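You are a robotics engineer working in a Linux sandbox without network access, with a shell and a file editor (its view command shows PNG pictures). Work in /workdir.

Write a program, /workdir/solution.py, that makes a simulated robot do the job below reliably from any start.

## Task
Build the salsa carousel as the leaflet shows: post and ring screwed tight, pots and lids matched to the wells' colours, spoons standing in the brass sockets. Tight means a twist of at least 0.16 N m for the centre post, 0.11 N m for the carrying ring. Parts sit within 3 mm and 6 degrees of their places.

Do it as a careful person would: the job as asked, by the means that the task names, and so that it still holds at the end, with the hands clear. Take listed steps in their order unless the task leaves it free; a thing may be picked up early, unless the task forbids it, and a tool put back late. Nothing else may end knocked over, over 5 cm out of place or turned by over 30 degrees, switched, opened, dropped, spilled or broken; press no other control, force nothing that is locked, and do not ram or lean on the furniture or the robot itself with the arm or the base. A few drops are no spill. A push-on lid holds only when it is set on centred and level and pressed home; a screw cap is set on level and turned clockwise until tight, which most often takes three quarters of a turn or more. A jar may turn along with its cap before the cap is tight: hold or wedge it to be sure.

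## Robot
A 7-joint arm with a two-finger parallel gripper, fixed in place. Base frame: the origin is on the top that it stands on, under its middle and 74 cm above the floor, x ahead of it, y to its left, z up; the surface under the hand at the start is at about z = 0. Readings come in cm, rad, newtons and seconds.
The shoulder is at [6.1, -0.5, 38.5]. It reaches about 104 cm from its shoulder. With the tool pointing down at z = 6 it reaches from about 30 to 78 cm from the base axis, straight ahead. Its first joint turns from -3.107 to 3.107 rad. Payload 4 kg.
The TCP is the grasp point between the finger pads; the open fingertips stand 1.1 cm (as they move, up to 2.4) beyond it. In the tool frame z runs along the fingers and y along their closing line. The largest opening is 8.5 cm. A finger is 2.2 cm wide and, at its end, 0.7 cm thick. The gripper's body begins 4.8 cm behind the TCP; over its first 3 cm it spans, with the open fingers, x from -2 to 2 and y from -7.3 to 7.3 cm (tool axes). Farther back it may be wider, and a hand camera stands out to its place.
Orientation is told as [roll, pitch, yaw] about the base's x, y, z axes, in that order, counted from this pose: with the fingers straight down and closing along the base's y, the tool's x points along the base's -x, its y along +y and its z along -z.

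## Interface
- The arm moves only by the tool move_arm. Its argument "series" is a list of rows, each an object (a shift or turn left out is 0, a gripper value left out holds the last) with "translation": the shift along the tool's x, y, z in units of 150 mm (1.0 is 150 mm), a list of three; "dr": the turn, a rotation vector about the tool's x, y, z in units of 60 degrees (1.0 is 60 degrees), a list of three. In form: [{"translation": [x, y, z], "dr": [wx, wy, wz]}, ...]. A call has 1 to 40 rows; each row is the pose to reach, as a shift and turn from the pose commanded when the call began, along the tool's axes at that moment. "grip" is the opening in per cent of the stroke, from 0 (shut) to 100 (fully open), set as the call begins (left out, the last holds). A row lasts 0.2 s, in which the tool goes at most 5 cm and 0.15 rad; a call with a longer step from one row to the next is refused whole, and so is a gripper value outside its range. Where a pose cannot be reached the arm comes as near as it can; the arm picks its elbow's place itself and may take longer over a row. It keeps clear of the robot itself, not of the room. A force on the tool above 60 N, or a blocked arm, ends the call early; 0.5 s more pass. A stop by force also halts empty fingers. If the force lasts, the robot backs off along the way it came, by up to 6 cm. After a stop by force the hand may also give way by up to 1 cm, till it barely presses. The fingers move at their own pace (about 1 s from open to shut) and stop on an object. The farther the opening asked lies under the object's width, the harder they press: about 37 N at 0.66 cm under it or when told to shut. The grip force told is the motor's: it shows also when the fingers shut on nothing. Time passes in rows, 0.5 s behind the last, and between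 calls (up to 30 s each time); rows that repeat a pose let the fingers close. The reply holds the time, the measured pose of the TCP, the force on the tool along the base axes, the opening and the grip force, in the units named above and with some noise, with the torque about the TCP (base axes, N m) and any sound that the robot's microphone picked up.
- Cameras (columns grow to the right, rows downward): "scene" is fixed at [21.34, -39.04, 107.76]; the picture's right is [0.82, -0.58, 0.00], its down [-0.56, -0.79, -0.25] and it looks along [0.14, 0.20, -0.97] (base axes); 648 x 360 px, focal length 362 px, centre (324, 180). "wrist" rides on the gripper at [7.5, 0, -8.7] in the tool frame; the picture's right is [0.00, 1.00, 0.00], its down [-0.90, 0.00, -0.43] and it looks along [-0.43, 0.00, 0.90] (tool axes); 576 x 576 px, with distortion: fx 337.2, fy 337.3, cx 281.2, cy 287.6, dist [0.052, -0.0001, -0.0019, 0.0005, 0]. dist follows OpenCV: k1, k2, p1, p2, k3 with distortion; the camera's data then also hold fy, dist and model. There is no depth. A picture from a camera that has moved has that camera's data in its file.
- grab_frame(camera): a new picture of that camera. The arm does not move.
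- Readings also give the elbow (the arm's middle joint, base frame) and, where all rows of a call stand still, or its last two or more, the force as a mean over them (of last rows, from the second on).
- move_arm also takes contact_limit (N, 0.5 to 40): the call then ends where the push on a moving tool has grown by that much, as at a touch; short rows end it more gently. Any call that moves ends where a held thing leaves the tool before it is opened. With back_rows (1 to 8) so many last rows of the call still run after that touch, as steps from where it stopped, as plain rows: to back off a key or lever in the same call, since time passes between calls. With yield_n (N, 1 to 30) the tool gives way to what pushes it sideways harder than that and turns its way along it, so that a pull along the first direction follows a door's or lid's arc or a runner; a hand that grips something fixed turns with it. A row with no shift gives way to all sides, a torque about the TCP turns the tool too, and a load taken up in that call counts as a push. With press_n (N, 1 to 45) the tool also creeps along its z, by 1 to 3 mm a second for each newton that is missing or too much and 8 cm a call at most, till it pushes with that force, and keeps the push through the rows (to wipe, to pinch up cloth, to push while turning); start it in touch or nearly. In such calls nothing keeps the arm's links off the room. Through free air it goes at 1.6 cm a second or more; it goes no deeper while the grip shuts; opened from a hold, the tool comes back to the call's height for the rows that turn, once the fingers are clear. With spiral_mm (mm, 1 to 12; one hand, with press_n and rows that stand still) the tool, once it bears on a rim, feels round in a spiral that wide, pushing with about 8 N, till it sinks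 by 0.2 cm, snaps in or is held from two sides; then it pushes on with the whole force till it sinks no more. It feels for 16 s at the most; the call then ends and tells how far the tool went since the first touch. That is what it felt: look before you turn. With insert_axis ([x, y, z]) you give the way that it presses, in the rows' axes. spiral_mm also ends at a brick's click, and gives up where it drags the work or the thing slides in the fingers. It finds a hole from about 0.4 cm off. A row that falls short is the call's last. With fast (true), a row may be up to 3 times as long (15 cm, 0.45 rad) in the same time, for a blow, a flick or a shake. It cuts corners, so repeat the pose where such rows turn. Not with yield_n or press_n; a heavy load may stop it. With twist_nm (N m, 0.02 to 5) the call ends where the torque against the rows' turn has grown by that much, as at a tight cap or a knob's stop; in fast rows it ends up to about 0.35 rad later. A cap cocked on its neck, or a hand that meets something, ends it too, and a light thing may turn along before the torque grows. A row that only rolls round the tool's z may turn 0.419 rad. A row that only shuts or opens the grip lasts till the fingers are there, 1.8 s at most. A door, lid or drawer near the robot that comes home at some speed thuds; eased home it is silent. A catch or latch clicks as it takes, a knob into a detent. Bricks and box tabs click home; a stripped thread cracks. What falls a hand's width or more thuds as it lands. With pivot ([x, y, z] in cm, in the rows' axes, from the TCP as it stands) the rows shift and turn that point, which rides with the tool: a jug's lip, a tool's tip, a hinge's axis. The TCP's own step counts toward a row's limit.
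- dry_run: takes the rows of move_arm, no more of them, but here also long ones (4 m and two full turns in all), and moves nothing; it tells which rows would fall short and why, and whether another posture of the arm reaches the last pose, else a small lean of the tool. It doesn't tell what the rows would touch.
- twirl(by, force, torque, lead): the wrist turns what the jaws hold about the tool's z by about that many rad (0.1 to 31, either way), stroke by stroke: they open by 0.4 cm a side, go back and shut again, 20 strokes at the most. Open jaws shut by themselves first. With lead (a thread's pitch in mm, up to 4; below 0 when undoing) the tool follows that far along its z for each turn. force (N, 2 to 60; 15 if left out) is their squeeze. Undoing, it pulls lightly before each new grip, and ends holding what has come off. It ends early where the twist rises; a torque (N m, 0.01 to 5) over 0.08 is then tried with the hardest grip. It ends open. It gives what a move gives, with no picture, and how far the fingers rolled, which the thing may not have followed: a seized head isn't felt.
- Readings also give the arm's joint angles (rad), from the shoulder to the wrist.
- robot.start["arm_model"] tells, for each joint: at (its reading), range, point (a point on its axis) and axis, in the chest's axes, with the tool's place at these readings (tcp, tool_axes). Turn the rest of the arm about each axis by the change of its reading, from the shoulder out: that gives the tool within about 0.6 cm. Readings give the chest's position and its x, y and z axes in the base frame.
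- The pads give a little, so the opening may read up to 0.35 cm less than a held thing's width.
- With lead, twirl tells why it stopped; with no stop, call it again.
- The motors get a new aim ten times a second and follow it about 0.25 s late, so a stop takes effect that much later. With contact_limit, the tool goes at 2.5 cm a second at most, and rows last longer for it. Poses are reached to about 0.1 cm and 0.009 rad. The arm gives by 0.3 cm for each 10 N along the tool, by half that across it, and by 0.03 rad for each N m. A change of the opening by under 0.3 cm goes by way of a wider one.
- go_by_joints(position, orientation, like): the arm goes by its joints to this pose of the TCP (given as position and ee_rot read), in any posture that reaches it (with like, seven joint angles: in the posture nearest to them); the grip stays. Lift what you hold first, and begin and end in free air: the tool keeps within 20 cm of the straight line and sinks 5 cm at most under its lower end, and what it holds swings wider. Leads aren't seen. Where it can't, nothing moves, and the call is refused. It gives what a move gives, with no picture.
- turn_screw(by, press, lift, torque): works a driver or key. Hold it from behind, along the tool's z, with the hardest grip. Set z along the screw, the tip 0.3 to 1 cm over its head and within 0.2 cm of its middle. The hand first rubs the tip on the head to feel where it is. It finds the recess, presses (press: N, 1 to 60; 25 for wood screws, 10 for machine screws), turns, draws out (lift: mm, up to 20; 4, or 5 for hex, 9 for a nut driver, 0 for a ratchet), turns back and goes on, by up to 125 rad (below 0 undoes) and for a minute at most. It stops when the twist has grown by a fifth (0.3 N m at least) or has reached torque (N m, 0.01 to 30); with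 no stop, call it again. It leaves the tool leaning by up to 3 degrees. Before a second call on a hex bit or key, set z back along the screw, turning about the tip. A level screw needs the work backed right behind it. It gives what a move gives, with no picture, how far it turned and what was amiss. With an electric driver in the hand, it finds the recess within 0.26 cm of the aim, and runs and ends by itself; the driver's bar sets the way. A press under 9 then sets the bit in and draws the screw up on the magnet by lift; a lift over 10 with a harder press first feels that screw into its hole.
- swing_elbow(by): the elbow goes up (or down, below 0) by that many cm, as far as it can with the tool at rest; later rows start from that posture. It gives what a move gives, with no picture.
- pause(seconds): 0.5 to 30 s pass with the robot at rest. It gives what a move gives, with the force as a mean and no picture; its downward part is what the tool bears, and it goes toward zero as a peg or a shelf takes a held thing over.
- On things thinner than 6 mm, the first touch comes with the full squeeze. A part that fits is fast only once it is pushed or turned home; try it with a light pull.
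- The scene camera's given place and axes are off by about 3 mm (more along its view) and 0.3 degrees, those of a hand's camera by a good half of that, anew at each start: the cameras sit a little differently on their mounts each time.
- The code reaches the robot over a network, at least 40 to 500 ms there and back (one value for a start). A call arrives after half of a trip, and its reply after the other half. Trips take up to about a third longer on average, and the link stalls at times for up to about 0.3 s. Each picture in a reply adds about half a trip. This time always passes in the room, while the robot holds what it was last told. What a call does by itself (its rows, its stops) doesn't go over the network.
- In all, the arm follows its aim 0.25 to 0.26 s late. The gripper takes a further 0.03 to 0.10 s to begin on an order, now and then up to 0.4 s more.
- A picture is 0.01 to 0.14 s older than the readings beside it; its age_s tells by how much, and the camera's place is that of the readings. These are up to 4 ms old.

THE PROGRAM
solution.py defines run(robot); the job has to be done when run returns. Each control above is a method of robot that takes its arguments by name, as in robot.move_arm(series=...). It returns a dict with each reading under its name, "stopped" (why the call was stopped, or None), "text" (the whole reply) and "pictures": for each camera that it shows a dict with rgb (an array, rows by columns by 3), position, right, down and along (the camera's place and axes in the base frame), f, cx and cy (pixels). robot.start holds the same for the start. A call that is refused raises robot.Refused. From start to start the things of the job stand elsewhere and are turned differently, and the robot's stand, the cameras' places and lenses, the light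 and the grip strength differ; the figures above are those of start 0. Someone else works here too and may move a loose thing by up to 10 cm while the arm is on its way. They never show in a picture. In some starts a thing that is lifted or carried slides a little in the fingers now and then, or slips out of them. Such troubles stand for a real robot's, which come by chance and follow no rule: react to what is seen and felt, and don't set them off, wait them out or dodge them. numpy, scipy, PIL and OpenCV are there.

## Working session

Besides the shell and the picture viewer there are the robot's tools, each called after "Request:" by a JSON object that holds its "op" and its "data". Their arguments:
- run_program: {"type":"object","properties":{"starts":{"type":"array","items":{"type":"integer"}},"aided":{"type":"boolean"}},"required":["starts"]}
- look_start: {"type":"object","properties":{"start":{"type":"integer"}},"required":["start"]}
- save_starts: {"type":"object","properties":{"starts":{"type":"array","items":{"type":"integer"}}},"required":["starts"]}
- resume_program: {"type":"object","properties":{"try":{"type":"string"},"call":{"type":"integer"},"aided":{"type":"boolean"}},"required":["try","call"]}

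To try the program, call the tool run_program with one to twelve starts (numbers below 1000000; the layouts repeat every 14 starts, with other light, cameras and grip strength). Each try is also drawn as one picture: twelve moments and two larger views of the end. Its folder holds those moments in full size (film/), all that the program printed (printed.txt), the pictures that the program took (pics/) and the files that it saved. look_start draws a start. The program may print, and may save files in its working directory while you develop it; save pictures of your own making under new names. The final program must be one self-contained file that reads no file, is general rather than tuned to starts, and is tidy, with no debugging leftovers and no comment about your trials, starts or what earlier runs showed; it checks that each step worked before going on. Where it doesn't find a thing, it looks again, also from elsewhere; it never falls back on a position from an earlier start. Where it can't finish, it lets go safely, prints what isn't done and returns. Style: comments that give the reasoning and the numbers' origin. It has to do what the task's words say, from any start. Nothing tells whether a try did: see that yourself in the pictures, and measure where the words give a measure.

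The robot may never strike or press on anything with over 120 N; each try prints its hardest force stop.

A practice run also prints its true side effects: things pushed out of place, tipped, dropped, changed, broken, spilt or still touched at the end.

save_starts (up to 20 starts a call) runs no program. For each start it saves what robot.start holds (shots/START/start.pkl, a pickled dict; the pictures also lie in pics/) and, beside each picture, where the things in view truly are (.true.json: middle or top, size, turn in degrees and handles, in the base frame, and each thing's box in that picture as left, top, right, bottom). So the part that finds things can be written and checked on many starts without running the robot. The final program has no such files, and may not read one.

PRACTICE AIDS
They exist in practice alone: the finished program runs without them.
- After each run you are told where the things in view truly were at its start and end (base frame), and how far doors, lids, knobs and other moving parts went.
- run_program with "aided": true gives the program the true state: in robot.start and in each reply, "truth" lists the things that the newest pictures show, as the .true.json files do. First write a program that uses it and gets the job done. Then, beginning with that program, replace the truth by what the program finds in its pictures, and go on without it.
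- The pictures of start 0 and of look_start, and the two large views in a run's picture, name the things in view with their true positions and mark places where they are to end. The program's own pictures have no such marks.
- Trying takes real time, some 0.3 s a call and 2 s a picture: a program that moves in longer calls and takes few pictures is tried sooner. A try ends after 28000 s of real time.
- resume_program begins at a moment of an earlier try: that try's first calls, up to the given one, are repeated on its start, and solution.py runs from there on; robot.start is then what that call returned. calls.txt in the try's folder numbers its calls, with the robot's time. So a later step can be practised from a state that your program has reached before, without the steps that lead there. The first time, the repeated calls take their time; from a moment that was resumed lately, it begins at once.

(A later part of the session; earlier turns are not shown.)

```bash
cd /workdir; cat src/h_arm.py src/j_world.py
```

```text
# ---------------------------------------------------------------- the arm

BASE_AXIS = np.array([6.0, 0.0, 0.0])
SHOULDER = np.array([6.1, -0.5, 38.5])
STROKE = 8.5


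class Trouble(Exception):
    """A step has not worked; the text says why."""


class Slipped(Trouble):
    pass


def bearing(point):
    return heading(point - BASE_AXIS)


def wrist_angles(pose):
    """The tool's lean and its twist, both counted from the bearing of the TCP. The last joint is at twist - pi."""
    axes = rot_z(-bearing(pose.p)) @ pose.R
    lean = swing(-UP, axes[:, 2])
    return lean, heading((rot(-lean) @ axes @ TOOL_DOWN)[:, 0]) % (2 * PI)


def ease(pose):
    """How far from its limits the arm is at this pose; below 0 it can't be there.

    The wrist, 31 cm behind the TCP, must lie 25.2 to 72.8 cm from the shoulder (the elbow's range), and the
    last joint needs 0.5 rad to spare, since the elbow's swivel adds to it.
    """
    span = np.linalg.norm(pose((0, 0, -30.95)) - SHOULDER)
    twist = wrist_angles(pose)[1]
    return min(span - 25.7, 72 - span, 6 * (min(twist, 2 * PI - twist) - 0.5))


def eased(count):
    """Shares of a move for count rows that start and end gently."""
    t = np.arange(1, count + 1) / count
    return (t + t * t * (3 - 2 * t)) / 2


class Arm:
    """Keeps track of the commanded pose (aim), from which the rows count, and of the measured one (pose)."""

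    def __init__(self, robot):
        self.robot = robot
        self.load = None  # the part in the fingers
        self.held_width = 0.0
        self.mount = np.zeros(6)
        self.read(robot.start)
        self.aim = self.pose
        picture = robot.start['pictures']['wrist']
        self.camera = self.pose.inv() * camera_of(picture)

    def read(self, reply):
        self.reply = reply
        self.pose = Pose(reply['position'], Rotation.from_euler('xyz', reply['ee_rot']).as_matrix() @ TOOL_DOWN)
        self.width = reply['gripper_width']
        self.stop = reply['stopped'] or ''

    def look(self):
        picture = self.robot.grab_frame(camera='wrist')['pictures']['wrist']
        self.pose = camera_of(picture) * self.camera.inv()
        return View(picture, self.pose, self.width, self.mount)

    def rows(self, poses, touching=False, **options):
        """One call through the poses; tells whether it ran to its end."""
        start, back = self.aim, self.aim.inv()
        series = [{'translation': ((back * pose).p / 15).tolist(), 'dr': (rotvec((back * pose).R) * 3 / PI).tolist()}
                  for pose in poses]
        self.read(self.robot.move_arm(series=series, **options))
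        self.aim = poses[-1]
        miss = self.pose.p - self.aim.p
        short = 'out of reach' in self.reply['text'] or np.linalg.norm(miss) > 0.8
        if "row's line" in self.stop:
            way = unit(self.aim.p - start.p)
            self.aim = self.aim + way * (miss @ way)
        elif self.stop or short:
            self.aim = self.pose
        elif 'press_n' in options:
            self.aim = self.aim + self.aim.R[:, 2] * (miss @ self.aim.R[:, 2])
        elif not touching:
            # In free air the arm scatters about its aim, so a part of each miss is the book-keeping's own error.
            self.aim = Pose(self.aim.p + 0.3 * miss, self.aim.R @ rot(0.3 * rotvec(self.aim.R.T @ self.pose.R)))
        if self.load and self.width < self.held_width - max(0.25 * self.held_width, 0.3):
            raise Slipped('it slipped out of the fingers')
        return not (self.stop or short)

    def line(self, goal, step=3.0, **options):
        shift, turn = goal.p - self.aim.p, rotvec(self.aim.R.T @ goal.R)
        count = int(1.25 * max(np.linalg.norm(shift) / step, np.linalg.norm(turn) / 0.14)) + 1
        return self.rows([Pose(self.aim.p + t * shift, self.aim.R @ rot(t * turn)) for t in eased(count)], **options)

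    def settle(self, goal):
        """Goes to goal, and once more if the arm's scatter has left it over 0.6 mm off."""
        for _ in range(2):
            if np.linalg.norm(self.pose.p - goal.p) > 0.06 or np.linalg.norm(rotvec(self.pose.R.T @ goal.R)) > 0.008:
                self.line(goal)

    def arc(self, goal, bulge=0.0):
        """Poses from the aim to goal round the base, turning the wrist the way that avoids its last joint's end."""
        ends = []
        for pose in (self.aim, goal):
            lean, twist = wrist_angles(pose)
            ends.append(np.r_[np.hypot(*(pose.p - BASE_AXIS)[:2]), bearing(pose.p), pose.p[2], twist, lean])
        ends[0][3] += 2 * PI * np.round((self.reply['joint angles'][6] + PI - ends[0][3]) / (2 * PI))
        change = ends[1] - ends[0]
        length = np.linalg.norm([abs(change[0]) + 3 * abs(bulge), (max(ends[0][0], ends[1][0]) + abs(bulge)) * change[1],
                                 change[2]])
        turn = abs(change[1] + change[3]) + np.linalg.norm(change[4:]) + abs(change[1]) * np.linalg.norm(ends[0][4:])
        poses = []
        for t in eased(int(1.25 * max(length / 4.2, turn / 0.14)) + 1):
            r, angle, z, twist, *lean = ends[0] + t * change
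            poses.append(Pose(BASE_AXIS + (r + bulge * np.sin(PI * t)) * level(angle) + z * UP,
                              rot_z(angle) @ rot(lean) @ hand_axes(twist)))
        return poses

    def follow(self, poses):
        """Goes through free air, in calls of less than half a turn each."""
        for piece in np.array_split(np.array(poses), -(-len(poses) // 21)):
            if not self.rows(list(piece)) and np.linalg.norm(self.pose.p - piece[-1].p) > 1.5:
                raise Trouble('the arm was stopped on its way')

    def grip(self, width):
        if width > 0:
            self.load = None
        self.rows([self.aim], touching=True, grip=float(np.clip(100 * width / STROKE, 0, 100)))

    def force(self):
        """The mean force on the tool; a single reading is too noisy for light touches."""
        self.read(self.robot.pause(seconds=0.5))
        return np.array(self.reply.get('mean force', self.reply['ft_force']), float)

    def torque(self):
        """The twist about the vertical, as a mean of readings that scatter by 0.025 N m."""
        readings = []
        for _ in range(4):
            self.force()
            readings.append(self.reply['wrist_torque'][2])
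        return np.mean(readings)


# ---------------------------------------------------------------- the room

PLATE = Box((-8.8, -12.8, 6), (12.5, 22.2, 9.7))  # the robot's mounting plate, which overhangs the table
MAST = np.array([-2.0, 17.0, 0.0])                # a mast stands on it here


class Room:
    """The height of everything known, on a grid, widened by each of several gaps."""

    CELL, CORNER, SHAPE = 0.25, np.array([-40.0, -90.0]), (560, 720)
    GAPS = (0.25, 0.5, 0.75, 1.0, 1.5, 2.0)

    def __init__(self, parts):
        points = np.vstack([PLATE.skin()] + [circle(r, 60) + MAST for r in np.arange(0.2, 6, MESH)]
                           + [part.pose(part.skin) for part in parts if part.pose])
        top = np.full(self.SHAPE, -10, np.float32)
        np.maximum.at(top, self.cells(points), points[:, 2])
        sizes = [2 * int(gap / self.CELL) + 1 for gap in self.GAPS]
        self.tops = [cv2.dilate(top, cv2.getStructuringElement(cv2.MORPH_ELLIPSE, (size, size))) for size in sizes]

    def cells(self, points):
        return tuple(np.clip((points[:, :2] - self.CORNER) / self.CELL, 0, np.array(self.SHAPE) - 1).astype(int).T)

    def gap(self, points):
        """The sideways room round the points, which they also keep on their way straight down; 0 if there is none."""
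        cells, result = self.cells(points), 0.0
        for gap, top in zip(self.GAPS, self.tops):
            if np.any(points[:, 2] < np.maximum(top[cells] + 0.1, 0.1)):
                break
            result = gap
        return result

    def rise(self, points):
        """How far the points have to rise to pass 1.5 cm over everything within 2 cm of them."""
        return np.max(np.maximum(self.tops[-1][self.cells(points)], 0) + 1.5 - points[:, 2])


# ---------------------------------------------------------------- keeping track of the things

class World:
    """Where everything is, as last seen, and how to move the hand among it."""

    def __init__(self, robot):
        self.arm = Arm(robot)
        scene = camera_of(robot.start['pictures']['scene'])
        self.ahead = bearing(scene.p - scene.R[:, 2] * scene.p[2] / scene.R[2, 2])  # where the scene camera aims
        self.table = None
        self.leaflet, self.foot, self.block = make_leaflet(), make_foot(), make_block()
        self.bearing, self.turntable, self.post, self.ring = make_bearing(), make_turntable(), make_post(), make_ring()
        self.pots = [make_pot(colour) for colour in COLOURS]
        self.lids = [make_lid(colour) for colour in COLOURS]
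        self.spoons = [make_spoon(k + 1) for k in range(3)]
        # From large to small: what is found rules out its own patch of the table for the rest.
        self.on_table = [self.leaflet, self.foot, self.turntable, self.block, *self.pots, *self.lids,
                         self.bearing, self.ring, self.post]
        self.parts = self.on_table + self.spoons

    # Moving

    def room(self, *without):
        return Room([part for part in self.parts if part not in without and part is not self.arm.load])

    def outline(self):
        """Points on the hand and on what it holds, in the tool's axes."""
        points, load = hand_skin(round(min(self.arm.width, STROKE), 1)), self.arm.load
        return np.vstack([points, load.offset(load.skin[::3])]) if load else points

    def go(self, goal):
        """Takes the hand to goal, over or round what is in the way, and a held part no higher than it must."""
        arm, room, outline, ways = self.arm, self.room(), self.outline(), []
        if np.linalg.norm((goal.p - arm.aim.p)[:2]) < 0.4 and np.linalg.norm(rotvec(arm.aim.R.T @ goal.R)) < 0.08:
            return arm.line(goal)
        for bulge in (0, 7, -7, 14, -14) if arm.load else (0,):
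            poses = [arm.aim] + arm.arc(goal, bulge)
            heights = np.array([pose.p[2] + max(room.rise(pose(outline)), 0) for pose in poses])
            if not arm.load:
                heights[1:-1] = np.maximum(heights[1:-1], 15)
            apart = np.abs(np.subtract.outer(*[np.arange(len(poses))] * 2))
            heights = np.max(heights - 2.2 * np.maximum(apart - 1, 0), 1)  # up a row early, down a row late
            poses = [pose + (z - pose.p[2]) * UP for pose, z in zip(poses, heights)]
            strain = max(0, -min(ease(pose) for pose in poses[1:]))
            ways.append((heights.max() + heights.mean() + 0.15 * abs(bulge) + 30 * strain, poses))
        poses = min(ways, key=lambda way: way[0])[1]
        if poses[0].p[2] > arm.aim.p[2] + 0.1:
            arm.line(poses[0])
        arm.follow(poses[1:])
        if poses[-1].p[2] > goal.p[2] + 0.1:
            arm.line(goal)

    def viewpoint(self, point, height, twist=None):
        """The handiest pose from which the camera sees point, or None."""
        room, skin, best = self.room(), hand_skin(round(min(self.arm.width, STROKE), 1)), []
        now = wrist_angles(self.arm.aim)[1] if twist is None else twist
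        for turn in np.arange(0.8, 5.5, 0.2):
            for pitch in (0, 0.2, 0.4):
                # The camera looks 0.44 rad toward the fingers; the point is put a little to their free side.
                axes = hand_axes(bearing(point) + turn, pitch)
                sight = axes @ np.array([-np.sin(0.3), 0, np.cos(0.3)])
                pose = Pose(point - sight * (height + 8.7 - point[2]) / -sight[2] - axes @ self.arm.camera.p, axes)
                if ease(pose) > 0.5 and room.rise(pose(skin)) < 0:
                    best.append((abs(turn - now) + pitch, pose))
        return min(best, key=lambda option: option[0])[1] if best else None

    # Seeing

    def look(self):
        view = self.arm.look()
        view.paints = paint_map(view, self.table or table_tint([view]))
        return view

    def look_at(self, point, height, twist=None):
        pose = self.viewpoint(point, height, twist) or self.viewpoint(point, height + 12, twist)
        if pose:
            self.go(pose)
        return self.look()

    def others(self, *parts):
        return [(other.bodies, other.pose) for other in self.parts
                if other.pose and other not in parts and other is not self.leaflet]

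    def measure(self, part, views, spans, frame=None, least=0.5):
        """Fits the part's pose anew, within spans along and about frame's axes; tells whether it was there."""
        frame = frame or Pose(part.pose.p)
        pose, support, count = fit(views, part.bodies, part.pose, twists(part.pose, frame, spans), self.others(part))
        if support < least or count < 12:
            return False
        part.put(pose, part.base)
        return True

    def measure_standing(self, part, views, slack=0.6):
        return self.measure(part, views, (slack, slack, 0, 0, 0, (part.alike != ROUND) * min(slack / part.radius, 0.3)))

    def free_places(self, part, centre, span):
        """A grid of places within reach where the part could stand: not in another, nor behind the leaflet."""
        ticks = np.arange(-span, span + 0.1, 0.25 if part.radius < 2.2 else 0.5 if part.radius < 12 else 0.7)
        places = np.stack(np.meshgrid(centre[0] + ticks, centre[1] + ticks, [0.0]), -1).reshape(-1, 3)
        out = np.linalg.norm(places - BASE_AXIS, axis=1)
        places = places[(out > 18) & (out < 85)]
        for other in self.on_table:
            if other is not part and other.pose and other.base is None:
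                local = other.pose.inv()(places)
                if other in (self.leaflet, self.block):
                    inside = np.all((local > other.skin.min(0) - 0.5)[:, :2] & (local < other.skin.max(0) + 0.5)[:, :2], 1)
                else:
                    inside = np.hypot(local[:, 0], local[:, 1]) < other.radius
                places = places[~inside]
        return places

    def find(self, part, views, centre=BASE_AXIS, span=85):
        """Searches the views for the part standing on the table."""
        found = []
        for score, pose in candidates(views, part, self.free_places(part, centre, span)):
            support = 1.0
            if part is not self.leaflet:
                turn = (part.alike != ROUND) * min(0.8 / part.radius, 0.3)
                pose, support, _ = fit(views, part.bodies, pose, twists(pose, Pose(pose.p), (0.6, 0.6, 0, 0, 0, turn)),
                                       self.others(part, *self.spoons))
            if support > 0.5 and score > (0.85 if part is self.leaflet else 0.5):
                found.append((score * support, pose))
        if found:
            part.put(max(found, key=lambda option: option[0])[1])
        return bool(found)

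    def survey(self):
        """Finds the kit, sweeping outward from where the scene camera aims, and calibrates the wrist camera on it."""
        arm, views = self.arm, []
        arm.line(arm.aim + max(36 - arm.aim.p[2], 0) * UP)  # over the leaflet, the tallest thing here
        arm.grip(STROKE)
        first = [self.ahead + turn for turn in (-0.3, 0.1, 0.5, 0.9)]
        first = first if bearing(arm.aim.p) < self.ahead + 0.3 else first[::-1]
        further = [self.ahead + turn for turn in (1.3, -0.7, -1.1, 1.7, -1.5, -1.9)]
        calibrated = False
        for angle in first + [angle for angle in further if abs(angle) < 1.8] + first:
            # Leaning outward by 0.35 rad, the camera looks nearly straight down and sees the whole reach.
            arm.follow(arm.arc(Pose(BASE_AXIS + 42 * level(angle) + 34 * UP, hand_axes(angle + PI, 0.35))))
            views.append(self.look())
            if len(views) < len(first):
                continue
            self.table = self.table or table_tint(views)
            for part in self.leaflet, self.foot:
                part.pose or self.find(part, views)
            if self.foot.pose and not calibrated:
                # Seen from all round and from near and far, the foot tells how the camera really sits.
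                for height, twist in ((26, 0.9), (15, PI), (22, 5.3)):
                    views.append(self.look_at(self.foot.pose.p + 2 * UP, height, twist))
                self.calibrate(views, [self.foot])
                calibrated = True
                arm.line(arm.aim + (34 - arm.aim.p[2]) * UP)
            if calibrated and all([part.pose or self.find(part, views) for part in self.on_table]):
                self.calibrate(views, self.on_table[1:])
                break
        else:
            raise Trouble('not found: ' + ', '.join(part.name for part in self.on_table if not part.pose))
        for spoon, hole in zip(self.spoons, HOLES):
            spoon.put(self.block.pose * upright(*hole[:2], 0.6, PI / 2), self.block)

    def calibrate(self, views, parts):
        poses, _ = calibrate(views, [(part.bodies, part.pose) for part in parts])
        for part, pose in zip(parts, poses):
            part.put(pose)

    def find_again(self, part):
        """Looks for a part that is no longer where it was, from several sides and then from higher up."""
        last, views = part.pose.p * (1, 1, 0), []
        part.put(None)
        self.arm.line(self.arm.aim + max(20 - self.arm.aim.p[2], 0) * UP)
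        for height, twist, span in ((28, None, 13), (28, 2.0, 13), (32, 4.3, 20), (36, PI, 30)):
            views.append(self.look_at(last, height, twist))
            if len(views) > 1 and self.find(part, views, last, span):
                return
        part.put(Pose(last))
        raise Trouble('it is not to be seen')

    def measure_carousel(self, views):
        """Measures the foot anew, by the turntable once that covers it."""
        top = self.turntable if self.turntable.base is self.foot else self.foot
        if not self.measure_standing(top, views, 0.5):
            return False
        if top is self.turntable:
            pose = top.pose
            self.foot.put(upright(*pose.p[:2], 0, self.foot.pose.yaw))
            top.put(pose, self.foot)
        return True
```

```bash
cd /workdir; cat src/k_job.py src/z_dev.py
```

```text
# ---------------------------------------------------------------- building the carousel

class Job(World):

    def steps(self):
        """The leaflet's order. Each step is a part, what it goes on, and its seat there."""
        steps = [(self.bearing, self.foot, upright(0, 0, 1.8)), (self.turntable, self.foot, upright(0, 0, 2.8)),
                 (self.post, self.foot, upright(0, 0, 7.0)), (self.ring, self.foot, upright(0, 0, 15.4))]
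        steps += [(pot, self.turntable, upright(*well[:2], 0.8)) for pot, well in zip(self.pots, WELLS)]
        steps += [(lid, pot, upright(0, 0, 4.6)) for lid, pot in zip(self.lids, self.pots)]
        # The leaflet shows the spoons with their hollows outward.
        steps += [(spoon, self.turntable, upright(*socket[:2], 1.4, heading(socket)))
                  for spoon, socket in zip(self.spoons, SOCKETS)]
        return steps

    def seats(self, part, base, seat):
        """The seat at every turn that the part may take in it, in base's axes."""
        if part is not self.turntable:
            return [seat * spin for spin in part.spins()]
        # The turntable may go on at any turn: take those that leave the wells and the sockets in easy reach.
        turns = [seat * upright(0, 0, 0, angle) for angle in np.arange(36) * PI / 18]
        return sorted(turns, key=lambda turn: -self.ease_later(base.pose * turn))[:6]

    def ease_later(self, table):
        worst = [max(ease(table * Pose(well + 5.5 * UP, hand_axes(heading(well) + PI + turn, -0.2)))
                     for turn in (-0.5, 0, 0.5)) for well in WELLS]
        for spoon, socket in zip(self.spoons, SOCKETS):
            seat = table * upright(*socket[:2], 1.4, heading(socket))
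            worst.append(min(max(min(ease(spoon.pose * spin * grip), ease(seat * grip)) for grip in spoon.grips)
                             for spin in (Pose(), upright(0, 0, 0, PI))))
        return min(worst)

    def merit(self, room, tool, width):
        """How good a pose of the hand is: room round the fingers first, then ease for the arm."""
        slack = ease(tool)
        gap = room.gap(tool(hand_skin(round(width, 1)))) if slack > -1 else 0
        return min(gap, 1.5) + 0.1 * min(slack, 4) - 5 * (gap == 0) + 5 * min(slack, 0)

    def opening(self, part):
        return min(part.girth + 1.8, STROKE)

    def plan(self, part, base, seats):
        """Chooses the grip that suits both the taking and the setting down; turns a round part's axes to match."""
        room, options = self.room(part), []
        for grip in part.grips:
            take = max(((self.merit(room, part.pose * spin * grip, self.opening(part))
                         - 0.02 * abs(wrist_angles(part.pose * spin * grip)[1] - PI), spin) for spin in part.spins()),
                       key=lambda option: option[0])
            give = self.best_seat(room, part, base, seats, grip)[0]
            options.append((min(take[0], give) + 0.3 * (take[0] + give) - (PI - grip.tilt), grip, take[1]))
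        score, grip, spin = max(options, key=lambda option: option[0])
        if score < -2:
            raise Trouble('there is no room for the hand')
        part.put(part.pose * spin, part.base)
        return grip

    def best_seat(self, room, part, base, seats, grip):
        def worth(seat):
            tool = base.pose * seat * grip
            # With the camera on the outer side, the seat stays in view below the part.
            outward = (tool.p - self.foot.pose.p)[:2] @ tool.R[:2, 0] / 6 if base is not self.foot else 0
            screwed = part in (self.post, self.ring)
            return (self.merit(room, tool, part.girth + 1.0) + 0.4 * outward
                    - 0.03 * abs(wrist_angles(tool)[1] - (5.3 if screwed else PI)))
        return max(((worth(seat), seat) for seat in seats), key=lambda option: option[0])

    def check_place(self, part, views):
        """Measures a part that is about to be taken; tells whether it is still about where it was."""
        if part.base is not self.block:
            return self.measure_standing(part, views)
        if not self.measure_standing(self.block, views):
            return False
        tried = []
        for turn in 0, PI:  # the hollow may face either way
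            pose = part.pose * upright(0, 0, 0, turn)
            tried.append(fit(views, part.bodies, pose, twists(pose, Pose(pose.p), (0.2, 0.2, 0, 0, 0, 0.25)),
                             self.others(part)))
        pose, support, _ = max(tried, key=lambda result: result[1])
        part.put(pose, self.block)
        return support > 0.45

    def take(self, part, base, seat):
        arm = self.arm
        for _ in range(5):
            grip = self.plan(part, base, self.seats(part, base, seat))
            planned = part.pose
            arm.grip(self.opening(part))
            self.go(planned * grip + 7 * UP)
            views = [self.look()]
            if not self.check_place(part, views):
                self.find_again(part.base or part)
                continue
            if np.linalg.norm(part.pose.p - planned.p) > 0.8 or abs(wrap(part.pose.yaw - planned.yaw)) > 0.4:
                continue
            arm.line(part.pose * grip + 3.5 * UP)
            # Things get moved while the arm is on its way, so the last word is a picture from between the fingers.
            if not (arm.line(part.pose * grip, contact_limit=4) and self.check_place(part, [self.look()])):
                arm.line(arm.aim + 7 * UP)
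                continue
            arm.settle(part.pose * grip)
            arm.grip(0)
            if abs(arm.width - part.girth) < 0.35:
                held = arm.pose.inv() * part.pose
                part.base, part.offset = arm, held + (0, -held(grip.p)[1], 0)  # the fingers centre it
                arm.load, arm.held_width = part, arm.width
                return
            arm.grip(self.opening(part))
            arm.line(arm.aim + 7 * UP)
        raise Trouble('it could not be gripped')

    def lift(self, part):
        """Lifts the part off; one that lies partly under the robot's plate is first drawn out from there."""
        arm = self.arm
        out = (part.pose.p - np.clip(part.pose.p, PLATE.middle - PLATE.half, PLATE.middle + PLATE.half)) * (1, 1, 0)
        short = part.radius + 2.6 - np.linalg.norm(out)
        arm.line(arm.aim + (3.2 if part in self.spoons else 0.8) * UP, step=1.0)
        if short > 0:
            arm.line(arm.aim + short * unit(out), contact_limit=8)

    def measure_held(self, part, view):
        """Finds how the part sits in the fingers: it can slide along the pads and swing about their closing line."""
        return self.measure(part, [view], (0.5, 0.15, 0.6, 0, 0.12, 0), self.arm.pose, least=0.4)

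    def set_in(self, part, base, seats):
        """Carries the held part over its seat, lines it up by sight, and lowers it till it is home."""
        arm = self.arm
        seat = self.best_seat(self.room(), part, base, seats, part.offset.inv())[1]
        for _ in range(4):
            self.go(base.pose * seat * part.offset.inv() + (part.depth + 1.2) * UP)
            view = self.look()
            if part is not self.turntable and not self.measure_carousel([view]):  # the turntable hides the foot
                self.find_again(self.foot)
                continue
            self.measure_held(part, view)
            goal = base.pose * seat * part.offset.inv()
            arm.line(goal + (part.depth + 0.5) * UP)
            arm.settle(goal + (part.depth + 0.5) * UP)
            if self.lower(goal):
                return seat
            arm.line(Pose(arm.aim.p * (1, 1, 0) + (goal.p[2] + part.depth + 1.2) * UP, arm.aim.R), step=1.0)
        raise Trouble('it does not go into its seat')

    def lower(self, goal):
        arm = self.arm
        for _ in range(4):
            arm.line(arm.aim + (goal.p[2] - 0.4 - arm.aim.p[2]) * UP, step=0.5, contact_limit=5, touching=True)
            if arm.pose.p[2] < goal.p[2] + 0.25:
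                return True
            arm.rows([arm.aim] * 2, press_n=8, spiral_mm=3)
            arm.aim = arm.pose
        return False

    def let_go(self, part, base, seat):
        arm = self.arm
        part.base, part.offset = base, seat
        arm.grip(arm.width + 1.0)
        arm.line(arm.aim + 6 * UP)

    def turn_about(self, angle, **options):
        """Turns the hand about the spindle; below 0 is clockwise, which tightens."""
        axis = Pose(self.arm.aim.p if self.coaxial else self.foot.pose.p)
        count = int(abs(angle) / 0.13) + 1
        return self.arm.rows([axis * upright(0, 0, 0, angle * (k + 1) / count) * axis.inv() * self.arm.aim
                              for k in range(count)], touching=True, **options)

    def wind_back(self, part):
        """Lets go, turns the hand back (by half a turn for the flat ring) and grips again on the spindle's axis."""
        arm = self.arm
        turn = 2.5 - arm.reply['joint angles'][6] if part.alike == ROUND else PI
        arm.grip(max(part.girth, 2 * part.radius) + 1.3)
        yaw = heading(-arm.aim.R[:, 0])
        arm.settle(Pose((*self.foot.pose.p[:2], arm.aim.p[2]), hand_axes(yaw)))
        for _ in range(2):
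            count = int(turn / 2 / 0.38) + 1
            arm.rows([Pose(arm.aim.p, rot_z(turn / 2 * (k + 1) / count) @ arm.aim.R) for k in range(count)])
        arm.settle(Pose((*self.foot.pose.p[:2], arm.aim.p[2]), hand_axes(yaw + turn)))
        arm.grip(0)
        self.coaxial = True

    def screw(self, part, torque):
        """Screws the seated part down, in strokes, and tightens it to torque."""
        arm, turned = self.arm, 0.0
        self.coaxial = False
        while turned < 7 * 2 * PI:  # the threads take about four turns
            if arm.reply['joint angles'][6] < -1.6:
                self.wind_back(part)
            before = arm.reply['joint angles'][6]
            free = self.turn_about(-min(before + 2.5, 2.6), press_n=4.5, twist_nm=0.08)
            turned += before - arm.reply['joint angles'][6]
            if not free:
                break
        else:
            raise Trouble('the thread does not take')
        if arm.reply['joint angles'][6] < -1.7:
            self.wind_back(part)
        best = 0.0
        for _ in range(25):
            self.turn_about(-0.04)
            if arm.reply['wrist_torque'][2] > torque - 0.06:
                best = max(best, arm.torque())
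                if best > torque:
                    return
        raise Trouble('it does not come tight')

    def fit_part(self, part, base, seat):
        self.take(part, base, seat)
        self.lift(part)
        seat = self.set_in(part, base, self.seats(part, base, seat))
        if part is self.post or part is self.ring:
            self.screw(part, 0.22 if part is self.post else 0.16)
            seat = upright(0, 0, 6.5 if part is self.post else 15.0, heading(self.arm.aim.R[:, 0]) - base.pose.yaw)
        self.let_go(part, base, seat)
        part.done = self.in_place(part)

    def in_place(self, part):
        view, seat = self.look(), part.offset
        self.measure_carousel([view])
        if part is self.turntable:
            seat = part.offset
        found = self.measure(part, [view], (0.3, 0.3, 0.3, 0.06, 0.06, 0))
        off = seat.inv() * part.offset
        print(part.name, found, np.round(off.p, 2), round(off.tilt, 3))
        part.offset = seat
        return found

    def build(self):
        self.survey()
        for step in self.steps():
            self.fit_part(*step)


def run(robot):
    job = Job(robot)
    try:
        job.build()
    except Trouble as trouble:
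        print('Not done:', trouble)

# ======== development harness (not in the final program)
import pickle, time, traceback
_log=open('log.txt','w'); _views=[]; _S=dict(n=0,truth=None,job=None,tag='')
def _p(*a): print(*a,file=_log,flush=True)
def _r(x,n=2): return str(np.round(np.asarray(x,float),n).tolist()).replace(' ','')
class _Robot:
    def __init__(s,r): s._r=r; s.start=r.start; s.Refused=r.Refused
    def __getattr__(s,name):
        f=getattr(s._r,name)
        def g(**kw):
            o=f(**kw); _S['n']+=1
            if name=='grab_frame':
                _S['truth']=o.get('truth'); a=_S['job'].arm; p=dict(o['pictures']['wrist'])
                p['rgb']=cv2.imencode('.png',p['rgb'])[1]
                _views.append((f"{_S['n']}_{_S['tag']}",p,dict({k:v for k,v in a.reply.items() if k not in('pictures','text','arm_model')},truth=_S['truth'],mount=a.mount.copy())))
                _p('  c',_S['n'],'look'); return o
            opts={k:(round(v,1) if isinstance(v,float) else v) for k,v in kw.items() if k!='series'}
            std=('stopped in','mean force','clock','position','ee_rot','ft_force','wrist_torque','gripper_width','grasp_force','joint a','elbow','joints allow','chest')
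            ex=' | '.join(l for l in o['text'].split('\n') if not l.startswith(std))
            _p('  c',_S['n'],name[:5],len(kw.get('series',())),opts or '',_r(o['position']),_r(o['ee_rot']),'F',_r(o.get('mean force',o['ft_force']),1),'T',o['wrist_torque'][2],'w',o['gripper_width'],'j7',o['joint angles'][6],'t',o['clock'],('STOP '+o['stopped'][11:110]) if o['stopped'] else '',ex[:200])
            return o
        return g
print=lambda *a,_o=print,**k:(_p('PRINT',*a),None if k else _o(*a) if str(a[0]).startswith(('calls','Not','Done','All')) else None) if 'file' not in k else _o(*a,**k)
_KEY={'foot':'carousel foot','leaflet':'salsa carousel leaflet'}
def _err(part):
    if not _S['truth'] or not part.pose: return ''
    key=_KEY.get(part.name) or ('salsa pot' if part.name.endswith('pot') else 'pot lid' if part.name.endswith('lid') else 'salsa spoon' if part.name[-1].isdigit() else part.name)
    mid=part.pose((0,0,5.4 if key=='salsa spoon' else part.skin[:,2].max()/2))
    T=[t for t in _S['truth'] if t['name']==key]
    if not T: return 'unseen'
    t=min(T,key=lambda t:np.linalg.norm(t['centre']-mid)); e=mid-t['centre']
    y='' if part.alike==ROUND else ' yaw %.1f'%np.degrees(wrap((part.pose.yaw-np.radians(t['yaw'])-{'turntable':PI/2,'salsa spoon':-PI/2}.get(key,0))*part.alike)/part.alike)
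    return f"err {_r(e)}{y} tilt {np.degrees(part.pose.tilt):.1f}/{t['tilt']}"+(' BIG' if np.abs(e[:2]).max()>0.25 else '')
_fit=fit
def fit(*a,**k):
    r=_fit(*a,**k); _S['fit']=f'sup {r[1]:.2f} n {r[2]:.0f}'; return r
def _wrap(cls,name,after=False):
    f=getattr(cls,name,None)
    if not f: return
    def g(self,*a,**k):
        part=a[0] if a and isinstance(a[0],Part) else None
        if not after:
            _p(name.upper(),part.name if part else ''); _S['tag']=name+'_'+(part.name.replace(' ','') if part else '')
        try: r=f(self,*a,**k)
        except Trouble as e: _p('!!',name,repr(e)); raise
        if after: _p(' ',name,part.name if part else '',r if isinstance(r,(bool,np.bool_)) else '',_S.get('fit',''),_r(part.pose.p) if part and part.pose else '',_err(part) if part else '',
                     'hand '+_r(part.offset.p)+_r(part.offset.R[:,2],3) if part and part.base is self.arm else '', _r(self.arm.mount,4) if name=='calibrate' else '')
        return r
    setattr(cls,name,g)
for _n in ('survey','take','lift','set_in','screw','let_go','find_again','verify','stand_up','put_down','recover'): _wrap(Job,_n)
for _n in ('measure','find','calibrate','in_place'): _wrap(Job,_n,True)
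_init=Job.__init__
def _i(self,robot): _S['job']=self; _init(self,robot)
Job.__init__=_i
_run=run
def run(robot):
    t=time.time()
    try: globals().get('_experiment',_run)(_Robot(robot))
    except Exception: traceback.print_exc(); _p(traceback.format_exc())
    finally:
        pickle.dump(_views,open('views.pkl','wb')); print('calls',_S['n'],'pics',len(_views),'real %.0f cpu %.0f'%(time.time()-t,time.process_time()))
```

```bash
cd /workdir; ls; ls runs 2>/dev/null | tail -30; cat dev/dv.py; cat dev/models0.py | head -40; ls dev
```

```text
__pycache__
dev
pics
runs
shots
solution.py
src
start0
002_start0
003_start0
004_start0
005_start0
006_start0
007_start0
008_start0
009_start0
010_start0
011_start0
012_start0
013_start0
013_start1
013_start10
013_start13
013_start17
013_start2
013_start21
013_start4
013_start5
013_start6
013_start8
013_start9
014_start1
015_start1
015_start2
015_start3
015_start4
import sys,pickle,glob,os
def load_src(*names):
    code=''.join(open(f).read() for f in sorted(glob.glob('/workdir/src/[a-y]_*.py')) if not names or os.path.basename(f)[0] in names)
    g={}; exec(compile(code,'src','exec'),g); return g
globals().update(load_src())
from geo import tile
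def tool_of(o): return Pose(o['position'],Rotation.from_euler('xyz',o['ee_rot']).as_matrix()@TOOL_DOWN)
def load(run,mount=None,only=None):
    mount=np.zeros(6) if mount is None else mount; V={}
    for n,p,o in pickle.load(open(f'/workdir/runs/{run}/views.pkl','rb')):
        if only and not only(n): continue
        if p['rgb'].ndim<3: p['rgb']=cv2.imdecode(p['rgb'],1)
        if p['rgb'].shape[0]!=576: continue
        if 'position' not in o:
            cam=Pose(p['position'],np.array([p['right'],p['down'],p['along']]).T); t=cam*Pose((7.5,0,-8.7),np.array([[0,1,0],[-0.9026,0,-0.4305],[-0.4305,0,0.9026]]).T).inv()
            o=dict(o,position=t.p,ee_rot=Rotation.from_matrix(t.R@TOOL_DOWN).as_euler('xyz'),gripper_width=8.5)
        v=View(p,tool_of(o),o['gripper_width'],o.get('mount',mount)); v.soft=(v.soft if 'GAM' not in os.environ else np.float32(cv2.GaussianBlur(255*(v.rgb/255.)**float(os.environ['GAM']),(0,0),0.6))); v.truth=o.get('truth'); v.o=o; v.name=n; V[n]=v
    return V
def draw(v,pts=(),s=1,box=None,mask=False):
    im=v.rgb[:,:,::-1].copy()
    if mask: im[v.free<0.5]=im[v.free<0.5]//2+np.uint8([90,0,0])
    x0,y0,x1,y1=box or (0,0,576,576)
    im=cv2.resize(im[y0:y1,x0:x1],None,fx=s,fy=s,interpolation=cv2.INTER_CUBIC)
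    for uv,c in pts:
        for u in uv: cv2.circle(im,(int((u[0]-x0+0.5)*s*16-8),int((u[1]-y0+0.5)*s*16-8)),14,c,-1,cv2.LINE_AA,4)
    im=np.ascontiguousarray(im[::-1,::-1]); cv2.putText(im,getattr(v,'name',''),(4,14),0,0.5,(0,255,255),1); return im
from dv import *
# editable dimension sets for the dev-side shape fit
D=dict(
foot=dict(Rb=7.8,R=7.98,zb=0.2,ze=1.15,Rt=7.7,zt=1.35,rs=0.6,zs=6.55,rt=0.39,zt2=7.65,rt2=0.3,ztop=7.8),
bearing=dict(R=2.4,h=1.0,r=0.63,c=0.07),
tt=dict(Rb=9.7,R=9.8,zb=0.1,zt=1.45,zm=1.46,hr=1.79,hz=3.62,hole=0.63,wr=6.2,wo=3.2,wi=2.51,sr=7.4,so=0.89,si=0.56,sz=3.86),
post=dict(r0=1.48,r1=1.5,z1=1.68,r2=1.07,z2=2.52,r3=1.1,z3=3.68,r4=1.4,z4=5.23,r5=1.39,z5=7.65,r6=1.09,z6=8.55,rs=0.29,zs=9.35,rs2=0.2,zs2=9.5),
ring=dict(rb=1.08,zb=1.23,r2=0.4,z2=1.8,zc=3.36,R=1.68,r=0.29),
pot=dict(r0=2.31,z1=0.75,r2=2.85,z2=1.9,r3=3.0,z3=2.6,r4=2.93,z4=4.37,r5=3.0,z5=5.05,r6=2.9,z6=5.23,ri=2.64,zb0=3.0,zb1=4.1,rb0=2.98,rb1=2.94),
lid=dict(R=2.99,z0=0.7,z1=0.97,rn=0.6,zn=1.8,rk=0.88,zk0=2.36,zk1=3.27,rk2=0.7,zk2=3.41),
block=dict(a=8,b=1.8,h=3,hr=0.55),
spoon=dict(r=0.5,top=7.55,zc=9.45,a=1.39,b=1.85,x0=0.45,r1=0.83,d1=0.53,r2=0.38,d2=0.78),
)
def mk(k,d):
    g=type('G',(),d)
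    if k=='foot': return [Lathe([(0,0),(g.Rb,0),(g.R,g.zb),(g.R,g.ze),(g.Rt,g.zt),(0,1.8)],crease=9),Lathe([(0,1.5),(g.rs,1.5),(g.rs,g.zs),(g.rt,g.zs+0.1),(g.rt,g.zt2),(g.rt2,g.ztop),(0,g.ztop)],crease=1.0)]
    if k=='bearing': return [Lathe([(g.r,0),(g.R-g.c,0),(g.R,g.c),(g.R,g.h-g.c),(g.R-g.c,g.h),(g.r,g.h)],crease=1.0)]
    if k=='tt':
        B=[Lathe([(0.65,0),(g.Rb,0),(g.R,0.15),(g.R,g.zt-0.12),(g.R-0.12,g.zt),(0.65,g.zt)],crease=1.2),Lathe([(g.hole,1.2),(g.hr,1.2),(g.hr,g.hz),(g.hole,g.hz)])]
        for j in range(3):
            e=level(j*2*PI/3); B+=[Mark(g.wo,g.zm,e*g.wr),Mark(g.wi,g.zm,e*g.wr),Lathe([(g.si,1.2),(g.so,1.2),(g.so,g.sz),(g.si,g.sz)],level(j*2*PI/3+PI/3)*g.sr)]
        return B
    if k=='post': return [Lathe([(0,0),(g.r0,0),(g.r1,g.z1),(g.r2,g.z2),(g.r3,g.z3),(g.r4,g.z4),(g.r5,g.z5),(g.r6,g.z6),(0,g.z6)]),Lathe([(0,8.3),(g.rs,8.3),(g.rs,g.zs),(g.rs2,g.zs2),(0,g.zs2)],crease=9)]
    if k=='ring':
        a=np.arange(12)*PI/6
        return [Lathe([(0,0),(g.rb,0),(g.rb,g.zb),(g.r2,g.z2),(0,g.z2)]),Lathe(np.c_[g.R+g.r*np.cos(a),g.r*np.sin(a)],(0,0,g.zc),rot([PI/2,0,0]))]
    if k=='pot': return [Lathe([(0,0),(g.r0,0),(g.r0,g.z1),(g.r2,g.z2),(g.r3,g.z3),(g.r4,g.z4),(g.r5,g.z5),(g.r6,g.z6),(g.ri,g.z6),(g.ri,2.8),(1.8,0.8),(0,0.8)],crease=1.3),Mark(g.rb0,g.zb0),Mark(g.rb1,g.zb1)]
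    if k=='lid': return [Lathe([(0,0),(2.4,0),(2.4,g.z0),(g.R,g.z0),(g.R,g.z1),(g.rn,g.zn),(g.rn,2.2),(g.rk,g.zk0),(g.rk,g.zk1),(g.rk2,g.zk2),(0,g.zk2)],crease=1.4)]
    if k=='block': return [Box((-g.a,-g.b,0),(g.a,g.b,g.h))]+[Mark(g.hr,g.h,(x,0,0)) for x in (-6,0,6)]
    if k=='spoon':
        ax=np.array([[0,0,1.],[g.a,0,0],[0,g.b,0]]); s=1/1.4; ax[1,0]*=s; ax[2,1]*=s
        return [Lathe([(0,0),(g.r,0),(g.r,g.top),(0,g.top)]),Lathe([(0,-g.d2),(g.r2*1.4,-g.d2),(g.r1*1.4,-g.d1),(1.4,0),(0,0)],(g.x0,0,g.zc),ax,crease=1.0)]
NAME={'carousel foot':'foot','bearing ring':'bearing','turntable':'tt','centre post':'post','carrying ring':'ring','salsa pot':'pot','pot lid':'lid','spoon block':'block','salsa spoon':'spoon'}
def truepose(t):
    k=NAME[t['name']]; yaw=np.radians(t['yaw'])+{'tt':PI/2,'spoon':-PI/2}.get(k,0)
    return k,upright(t['centre'][0],t['centre'][1],t['foot_top_z'][0],yaw)
dims.pkl
dims.py
dv.py
exp1.py
exp2.py
geo.py
leaf.png
leaf0.png
lib0.py
lib1.py
m1.png
m2.png
mk.sh
models0.py
mont.py
montage.py
o0.txt
o1.txt
pp.sh
scene_m0.png
scene_m12.png
scene_m6.png
t1.py
t2.py
t3.py
t4.py
t5.py
t6.py
wrist_m0.png
wrist_m12.png
wrist_m6.png
z.png
```

```bash
cd /workdir; ls runs/015_start2 runs/015_start2/film; grep -n -A70 'TAKE turntable' runs/015_start2/log.txt | cut -c1-260 | head -110
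```

```text
runs/015_start2:
calls.txt
film
film.png
log.txt
pics
printed.txt
solution.py
views.pkl

runs/015_start2/film:
00_0s.png
01_12s.png
02_50s.png
03_92s.png
04_105s.png
05_117s.png
06_132s.png
07_148s.png
08_166s.png
09_196s.png
10_222s.png
11_234s.png
73:TAKE turntable
74-  c 45 move_ 1 {'grip': 62.4} [31.57,23.98,9.95] [-0.01,0.01,-2.36] F [0.1,-0.0,0.2] T 0.0 w 5.31 j7 -0.309 t 138.1  
75-  c 46 move_ 3  [31.75,23.87,15.12] [-0.01,0.02,-2.36] F [0.1,-0.7,-0.2] T 0.01 w 5.31 j7 -0.257 t 139.5  
76-  c 47 move_ 10  [4.48,30.0,14.74] [0.0,-0.0,-1.72] F [0.2,-0.4,-0.6] T 0.03 w 5.31 j7 -0.609 t 142.4  
77-  c 48 move_ 2  [4.43,30.24,10.97] [-0.0,-0.0,-1.72] F [0.4,0.2,0.1] T 0.01 w 5.31 j7 -0.66 t 143.5  
78-  c 49 look
79-  measure turntable True sup 0.90 n 720 [4.28,30.13,0.0] err [-0.02,-0.07,0.03] yaw -0.4 tilt 0.0/0  
80-  c 50 move_ 2  [4.39,30.32,7.73] [-0.0,-0.0,-1.72] F [-1.2,0.2,-0.1] T 0.0 w 5.31 j7 -0.682 t 145.6  
81-  c 51 move_ 2 {'contact_limit': 4} [4.38,30.18,4.32] [-0.0,-0.0,-1.72] F [-0.6,-0.6,1.3] T 0.03 w 5.31 j7 -0.684 t 147.7  
82-  c 52 look
83-  measure turntable True sup 0.85 n 537 [4.27,30.15,0.0] err [-0.03,-0.05,0.03] yaw -0.4 tilt 0.0/0  
84-  c 53 move_ 1  [4.25,30.17,4.3] [-0.0,-0.0,-1.72] F [-0.1,-0.6,-0.3] T 0.05 w 5.31 j7 -0.686 t 149.6  
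85-  c 54 move_ 1  [4.16,30.22,4.19] [-0.0,-0.0,-1.72] F [-0.1,0.2,0.0] T -0.01 w 5.31 j7 -0.688 t 150.5  
86-  c 55 move_ 1 {'grip': 0.0} [4.21,30.23,4.21] [0.0,0.0,-1.71] F [0.7,-0.0,0.3] T -0.01 w 3.6 j7 -0.686 t 151.9  
87-LIFT turntable
88-  c 56 move_ 1  [4.27,30.13,4.89] [0.0,0.0,-1.71] F [0.7,-0.5,-2.6] T -0.01 w 3.6 j7 -0.684 t 152.8  
89-  c 57 move_ 2 {'contact_limit': 8} [4.2,34.68,4.93] [0.0,0.0,-1.71] F [0.6,-1.3,-2.9] T 0.01 w 3.6 j7 -0.66 t 155.3  
90-SET_IN turntable
91-  c 58 move_ 2  [4.07,34.75,8.94] [0.0,0.0,-1.71] F [-0.5,0.4,-4.0] T 0.0 w 3.6 j7 -0.691 t 157.1  
92-  c 59 move_ 10  [31.71,23.66,13.58] [0.0,0.0,-2.44] F [-0.7,-0.3,-4.1] T 0.02 w 3.6 j7 -0.342 t 160.0  
93-  c 60 move_ 1  [31.66,23.88,13.28] [0.0,0.0,-2.44] F [-0.5,0.3,-3.4] T 0.01 w 3.6 j7 -0.349 t 160.9  
94-  c 61 look
95-  measure turntable True sup 0.86 n 461 [31.61,23.81,9.09] err [0.01,-0.0,0.02] yaw -0.0 tilt 0.3/0 hand [-0.12,0.02,4.18][0.0,0.005,-1.0] 
96-  c 62 move_ 1  [31.76,24.05,12.54] [0.0,0.0,-2.44] F [0.4,-0.2,-3.4] T 0.03 w 3.6 j7 -0.356 t 162.6  
97-  c 63 move_ 1  [31.64,24.01,12.45] [0.0,0.0,-2.44] F [0.0,1.0,-4.4] T 0.0 w 3.6 j7 -0.358 t 163.6  
98-  c 64 move_ 15 {'contact_limit': 5} [31.62,24.07,9.2] [0.0,0.0,-2.44] F [-0.4,0.6,-2.9] T 0.02 w 3.6 j7 -0.386 t 166.3 STOP row 10: the force on the tool changed by as much as was asked; the commanded pose now lies on the r 
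99-  c 65 move_ 2 {'press_n': 8, 'spiral_mm': 3} [31.73,23.96,6.53] [0.0,0.0,-2.45] F [0.1,-0.3,3.8] T -0.04 w 3.46 j7 -0.384 t 185.0  the tool went since the first touch: [0.09, -0.03, -0.47]
100-  c 66 move_ 1 {'contact_limit': 5} [31.73,23.97,6.52] [0.0,0.0,-2.44] F [0.3,3.3,2.1] T -0.04 w 3.46 j7 -0.382 t 185.9  
101-LET_GO turntable
102-  c 67 move_ 1 {'grip': 52.5} [31.71,23.96,6.52] [0.0,0.0,-2.44] F [0.2,-0.1,-0.4] T 0.01 w 4.42 j7 -0.38 t 187.4  
103-  c 68 move_ 3  [31.56,23.79,12.28] [0.0,0.0,-2.44] F [0.7,0.0,0.6] T 0.02 w 4.42 j7 -0.346 t 188.7  
104-  c 69 look
105-  measure turntable False sup 0.38 n 285 [31.62,23.91,2.8] err [0.02,0.01,0.03] yaw 15.0 tilt 0.0/0  
106-  measure turntable False sup 0.35 n 260 [31.62,23.91,2.8] err [0.02,0.01,0.03] yaw 15.0 tilt 0.0/0  
107-PRINT turntable False [0. 0. 0.] 0.0
108-  in_place turntable False sup 0.35 n 260 [31.62,23.91,2.8] err [0.02,0.01,0.03] yaw 15.0 tilt 0.0/0  
109-TAKE centre post
110-  c 70 move_ 1 {'grip': 54.1} [31.59,23.86,12.24] [0.01,-0.0,-2.44] F [0.0,-0.2,-0.2] T 0.01 w 4.59 j7 -0.353 t 191.2  
111-  c 71 move_ 2  [31.61,23.89,14.87] [0.01,-0.0,-2.44] F [-0.5,-0.7,0.0] T -0.03 w 4.59 j7 -0.328 t 192.4  
112-  c 72 move_ 6  [28.41,39.45,14.88] [0.0,-0.0,-2.09] F [0.2,-0.1,0.0] T 0.01 w 4.59 j7 -0.281 t 194.5  
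113-  c 73 move_ 1  [28.35,39.31,14.2] [0.0,-0.0,-2.09] F [-0.3,0.5,-0.1] T 0.03 w 4.59 j7 -0.286 t 195.4  
114-  c 74 look
115-  measure centre post True sup 0.58 n 63 [28.6,39.4,0.0] err [0.0,0.0,-0.03] tilt 0.0/0  
116-  c 75 move_ 2  [28.51,39.24,10.71] [0.0,-0.0,-2.09] F [0.1,0.1,0.3] T -0.03 w 4.59 j7 -0.304 t 196.9  
117-  c 76 move_ 2 {'contact_limit': 4} [28.52,39.23,6.95] [0.0,-0.0,-2.09] F [-0.9,0.2,-0.1] T 0.02 w 4.59 j7 -0.325 t 199.1  
118-  c 77 look
119-  measure centre post True sup 0.80 n 109 [28.57,39.37,0.0] err [-0.03,-0.03,-0.03] tilt 0.0/0  
120-  c 78 move_ 1  [28.64,39.3,7.06] [-0.0,0.0,-2.1] F [-0.9,-0.2,-0.1] T -0.02 w 4.59 j7 -0.326 t 200.4  
121-  c 79 move_ 1  [28.6,39.38,7.2] [-0.0,0.0,-2.1] F [-0.3,-0.9,0.0] T 0.03 w 4.59 j7 -0.326 t 201.4  
122-  c 80 move_ 1 {'grip': 0.0} [28.57,39.4,7.18] [0.0,-0.0,-2.1] F [0.1,0.1,0.3] T 0.03 w 2.83 j7 -0.33 t 202.7  
123-LIFT centre post
124-  c 81 move_ 1  [28.66,39.37,7.94] [0.0,-0.0,-2.1] F [-0.3,0.9,0.4] T -0.02 w 2.83 j7 -0.323 t 203.6  
125-SET_IN centre post
126-  c 82 move_ 1  [28.63,39.34,8.75] [0.0,-0.0,-2.1] F [0.3,0.1,-0.9] T -0.03 w 2.83 j7 -0.318 t 204.7  
127-  c 83 move_ 15  [31.74,24.08,16.39] [0.0,0.0,-0.52] F [-0.1,0.8,-0.4] T 0.02 w 2.83 j7 1.105 t 208.4  
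128-  c 84 move_ 1  [31.67,23.95,16.13] [0.0,-0.0,-0.53] F [-1.0,-0.4,-0.1] T 0.03 w 2.83 j7 1.084 t 209.3  
129-  c 85 look
130-  measure turntable False sup 0.40 n 268 [31.62,23.91,2.8] err [0.02,0.01,0.03] yaw 15.0 tilt 0.0/0  
131-FIND_AGAIN foot
132-  c 86 move_ 2  [31.73,23.82,19.85] [0.0,-0.0,-0.53] F [-0.2,0.1,0.2] T -0.01 w 2.83 j7 1.178 t 211.3  
133-  c 87 move_ 1  [31.7,23.8,20.7] [0.0,-0.0,-0.53] F [0.0,0.6,-0.4] T 0.0 w 2.83 j7 1.199 t 212.3  
134-  c 88 move_ 8  [28.27,25.75,28.08] [0.0,-0.0,-0.53] F [0.3,-0.3,0.1] T -0.04 w 2.83 j7 1.271 t 214.7  
135-  c 89 look
136-  c 90 move_ 14  [31.89,24.62,27.93] [-0.0,0.0,-2.1] F [-0.7,0.1,-0.2] T 0.01 w 2.83 j7 0.044 t 218.7  
137-  c 91 move_ 13  [35.26,22.48,27.91] [-0.0,0.0,2.75] F [-1.1,0.0,-0.4] T -0.01 w 2.83 j7 -1.131 t 222.1  
138-  c 92 look
139-  find foot False sup 0.40 n 268    
140-  c 93 move_ 1  [35.24,22.44,28.02] [-0.0,0.0,2.76] F [-0.3,-0.8,0.7] T 0.02 w 2.83 j7 -1.129 t 223.5  
141-  c 94 move_ 11  [32.45,25.69,30.22] [0.0,-0.0,-2.34] F [-0.5,-0.6,0.0] T 0.0 w 2.83 j7 -0.171 t 226.5  
142-  c 95 move_ 11  [29.48,28.55,31.92] [-0.01,0.0,-1.13] F [0.1,-0.9,-0.5] T 0.02 w 2.83 j7 0.812 t 229.4  
143-  c 96 look
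```

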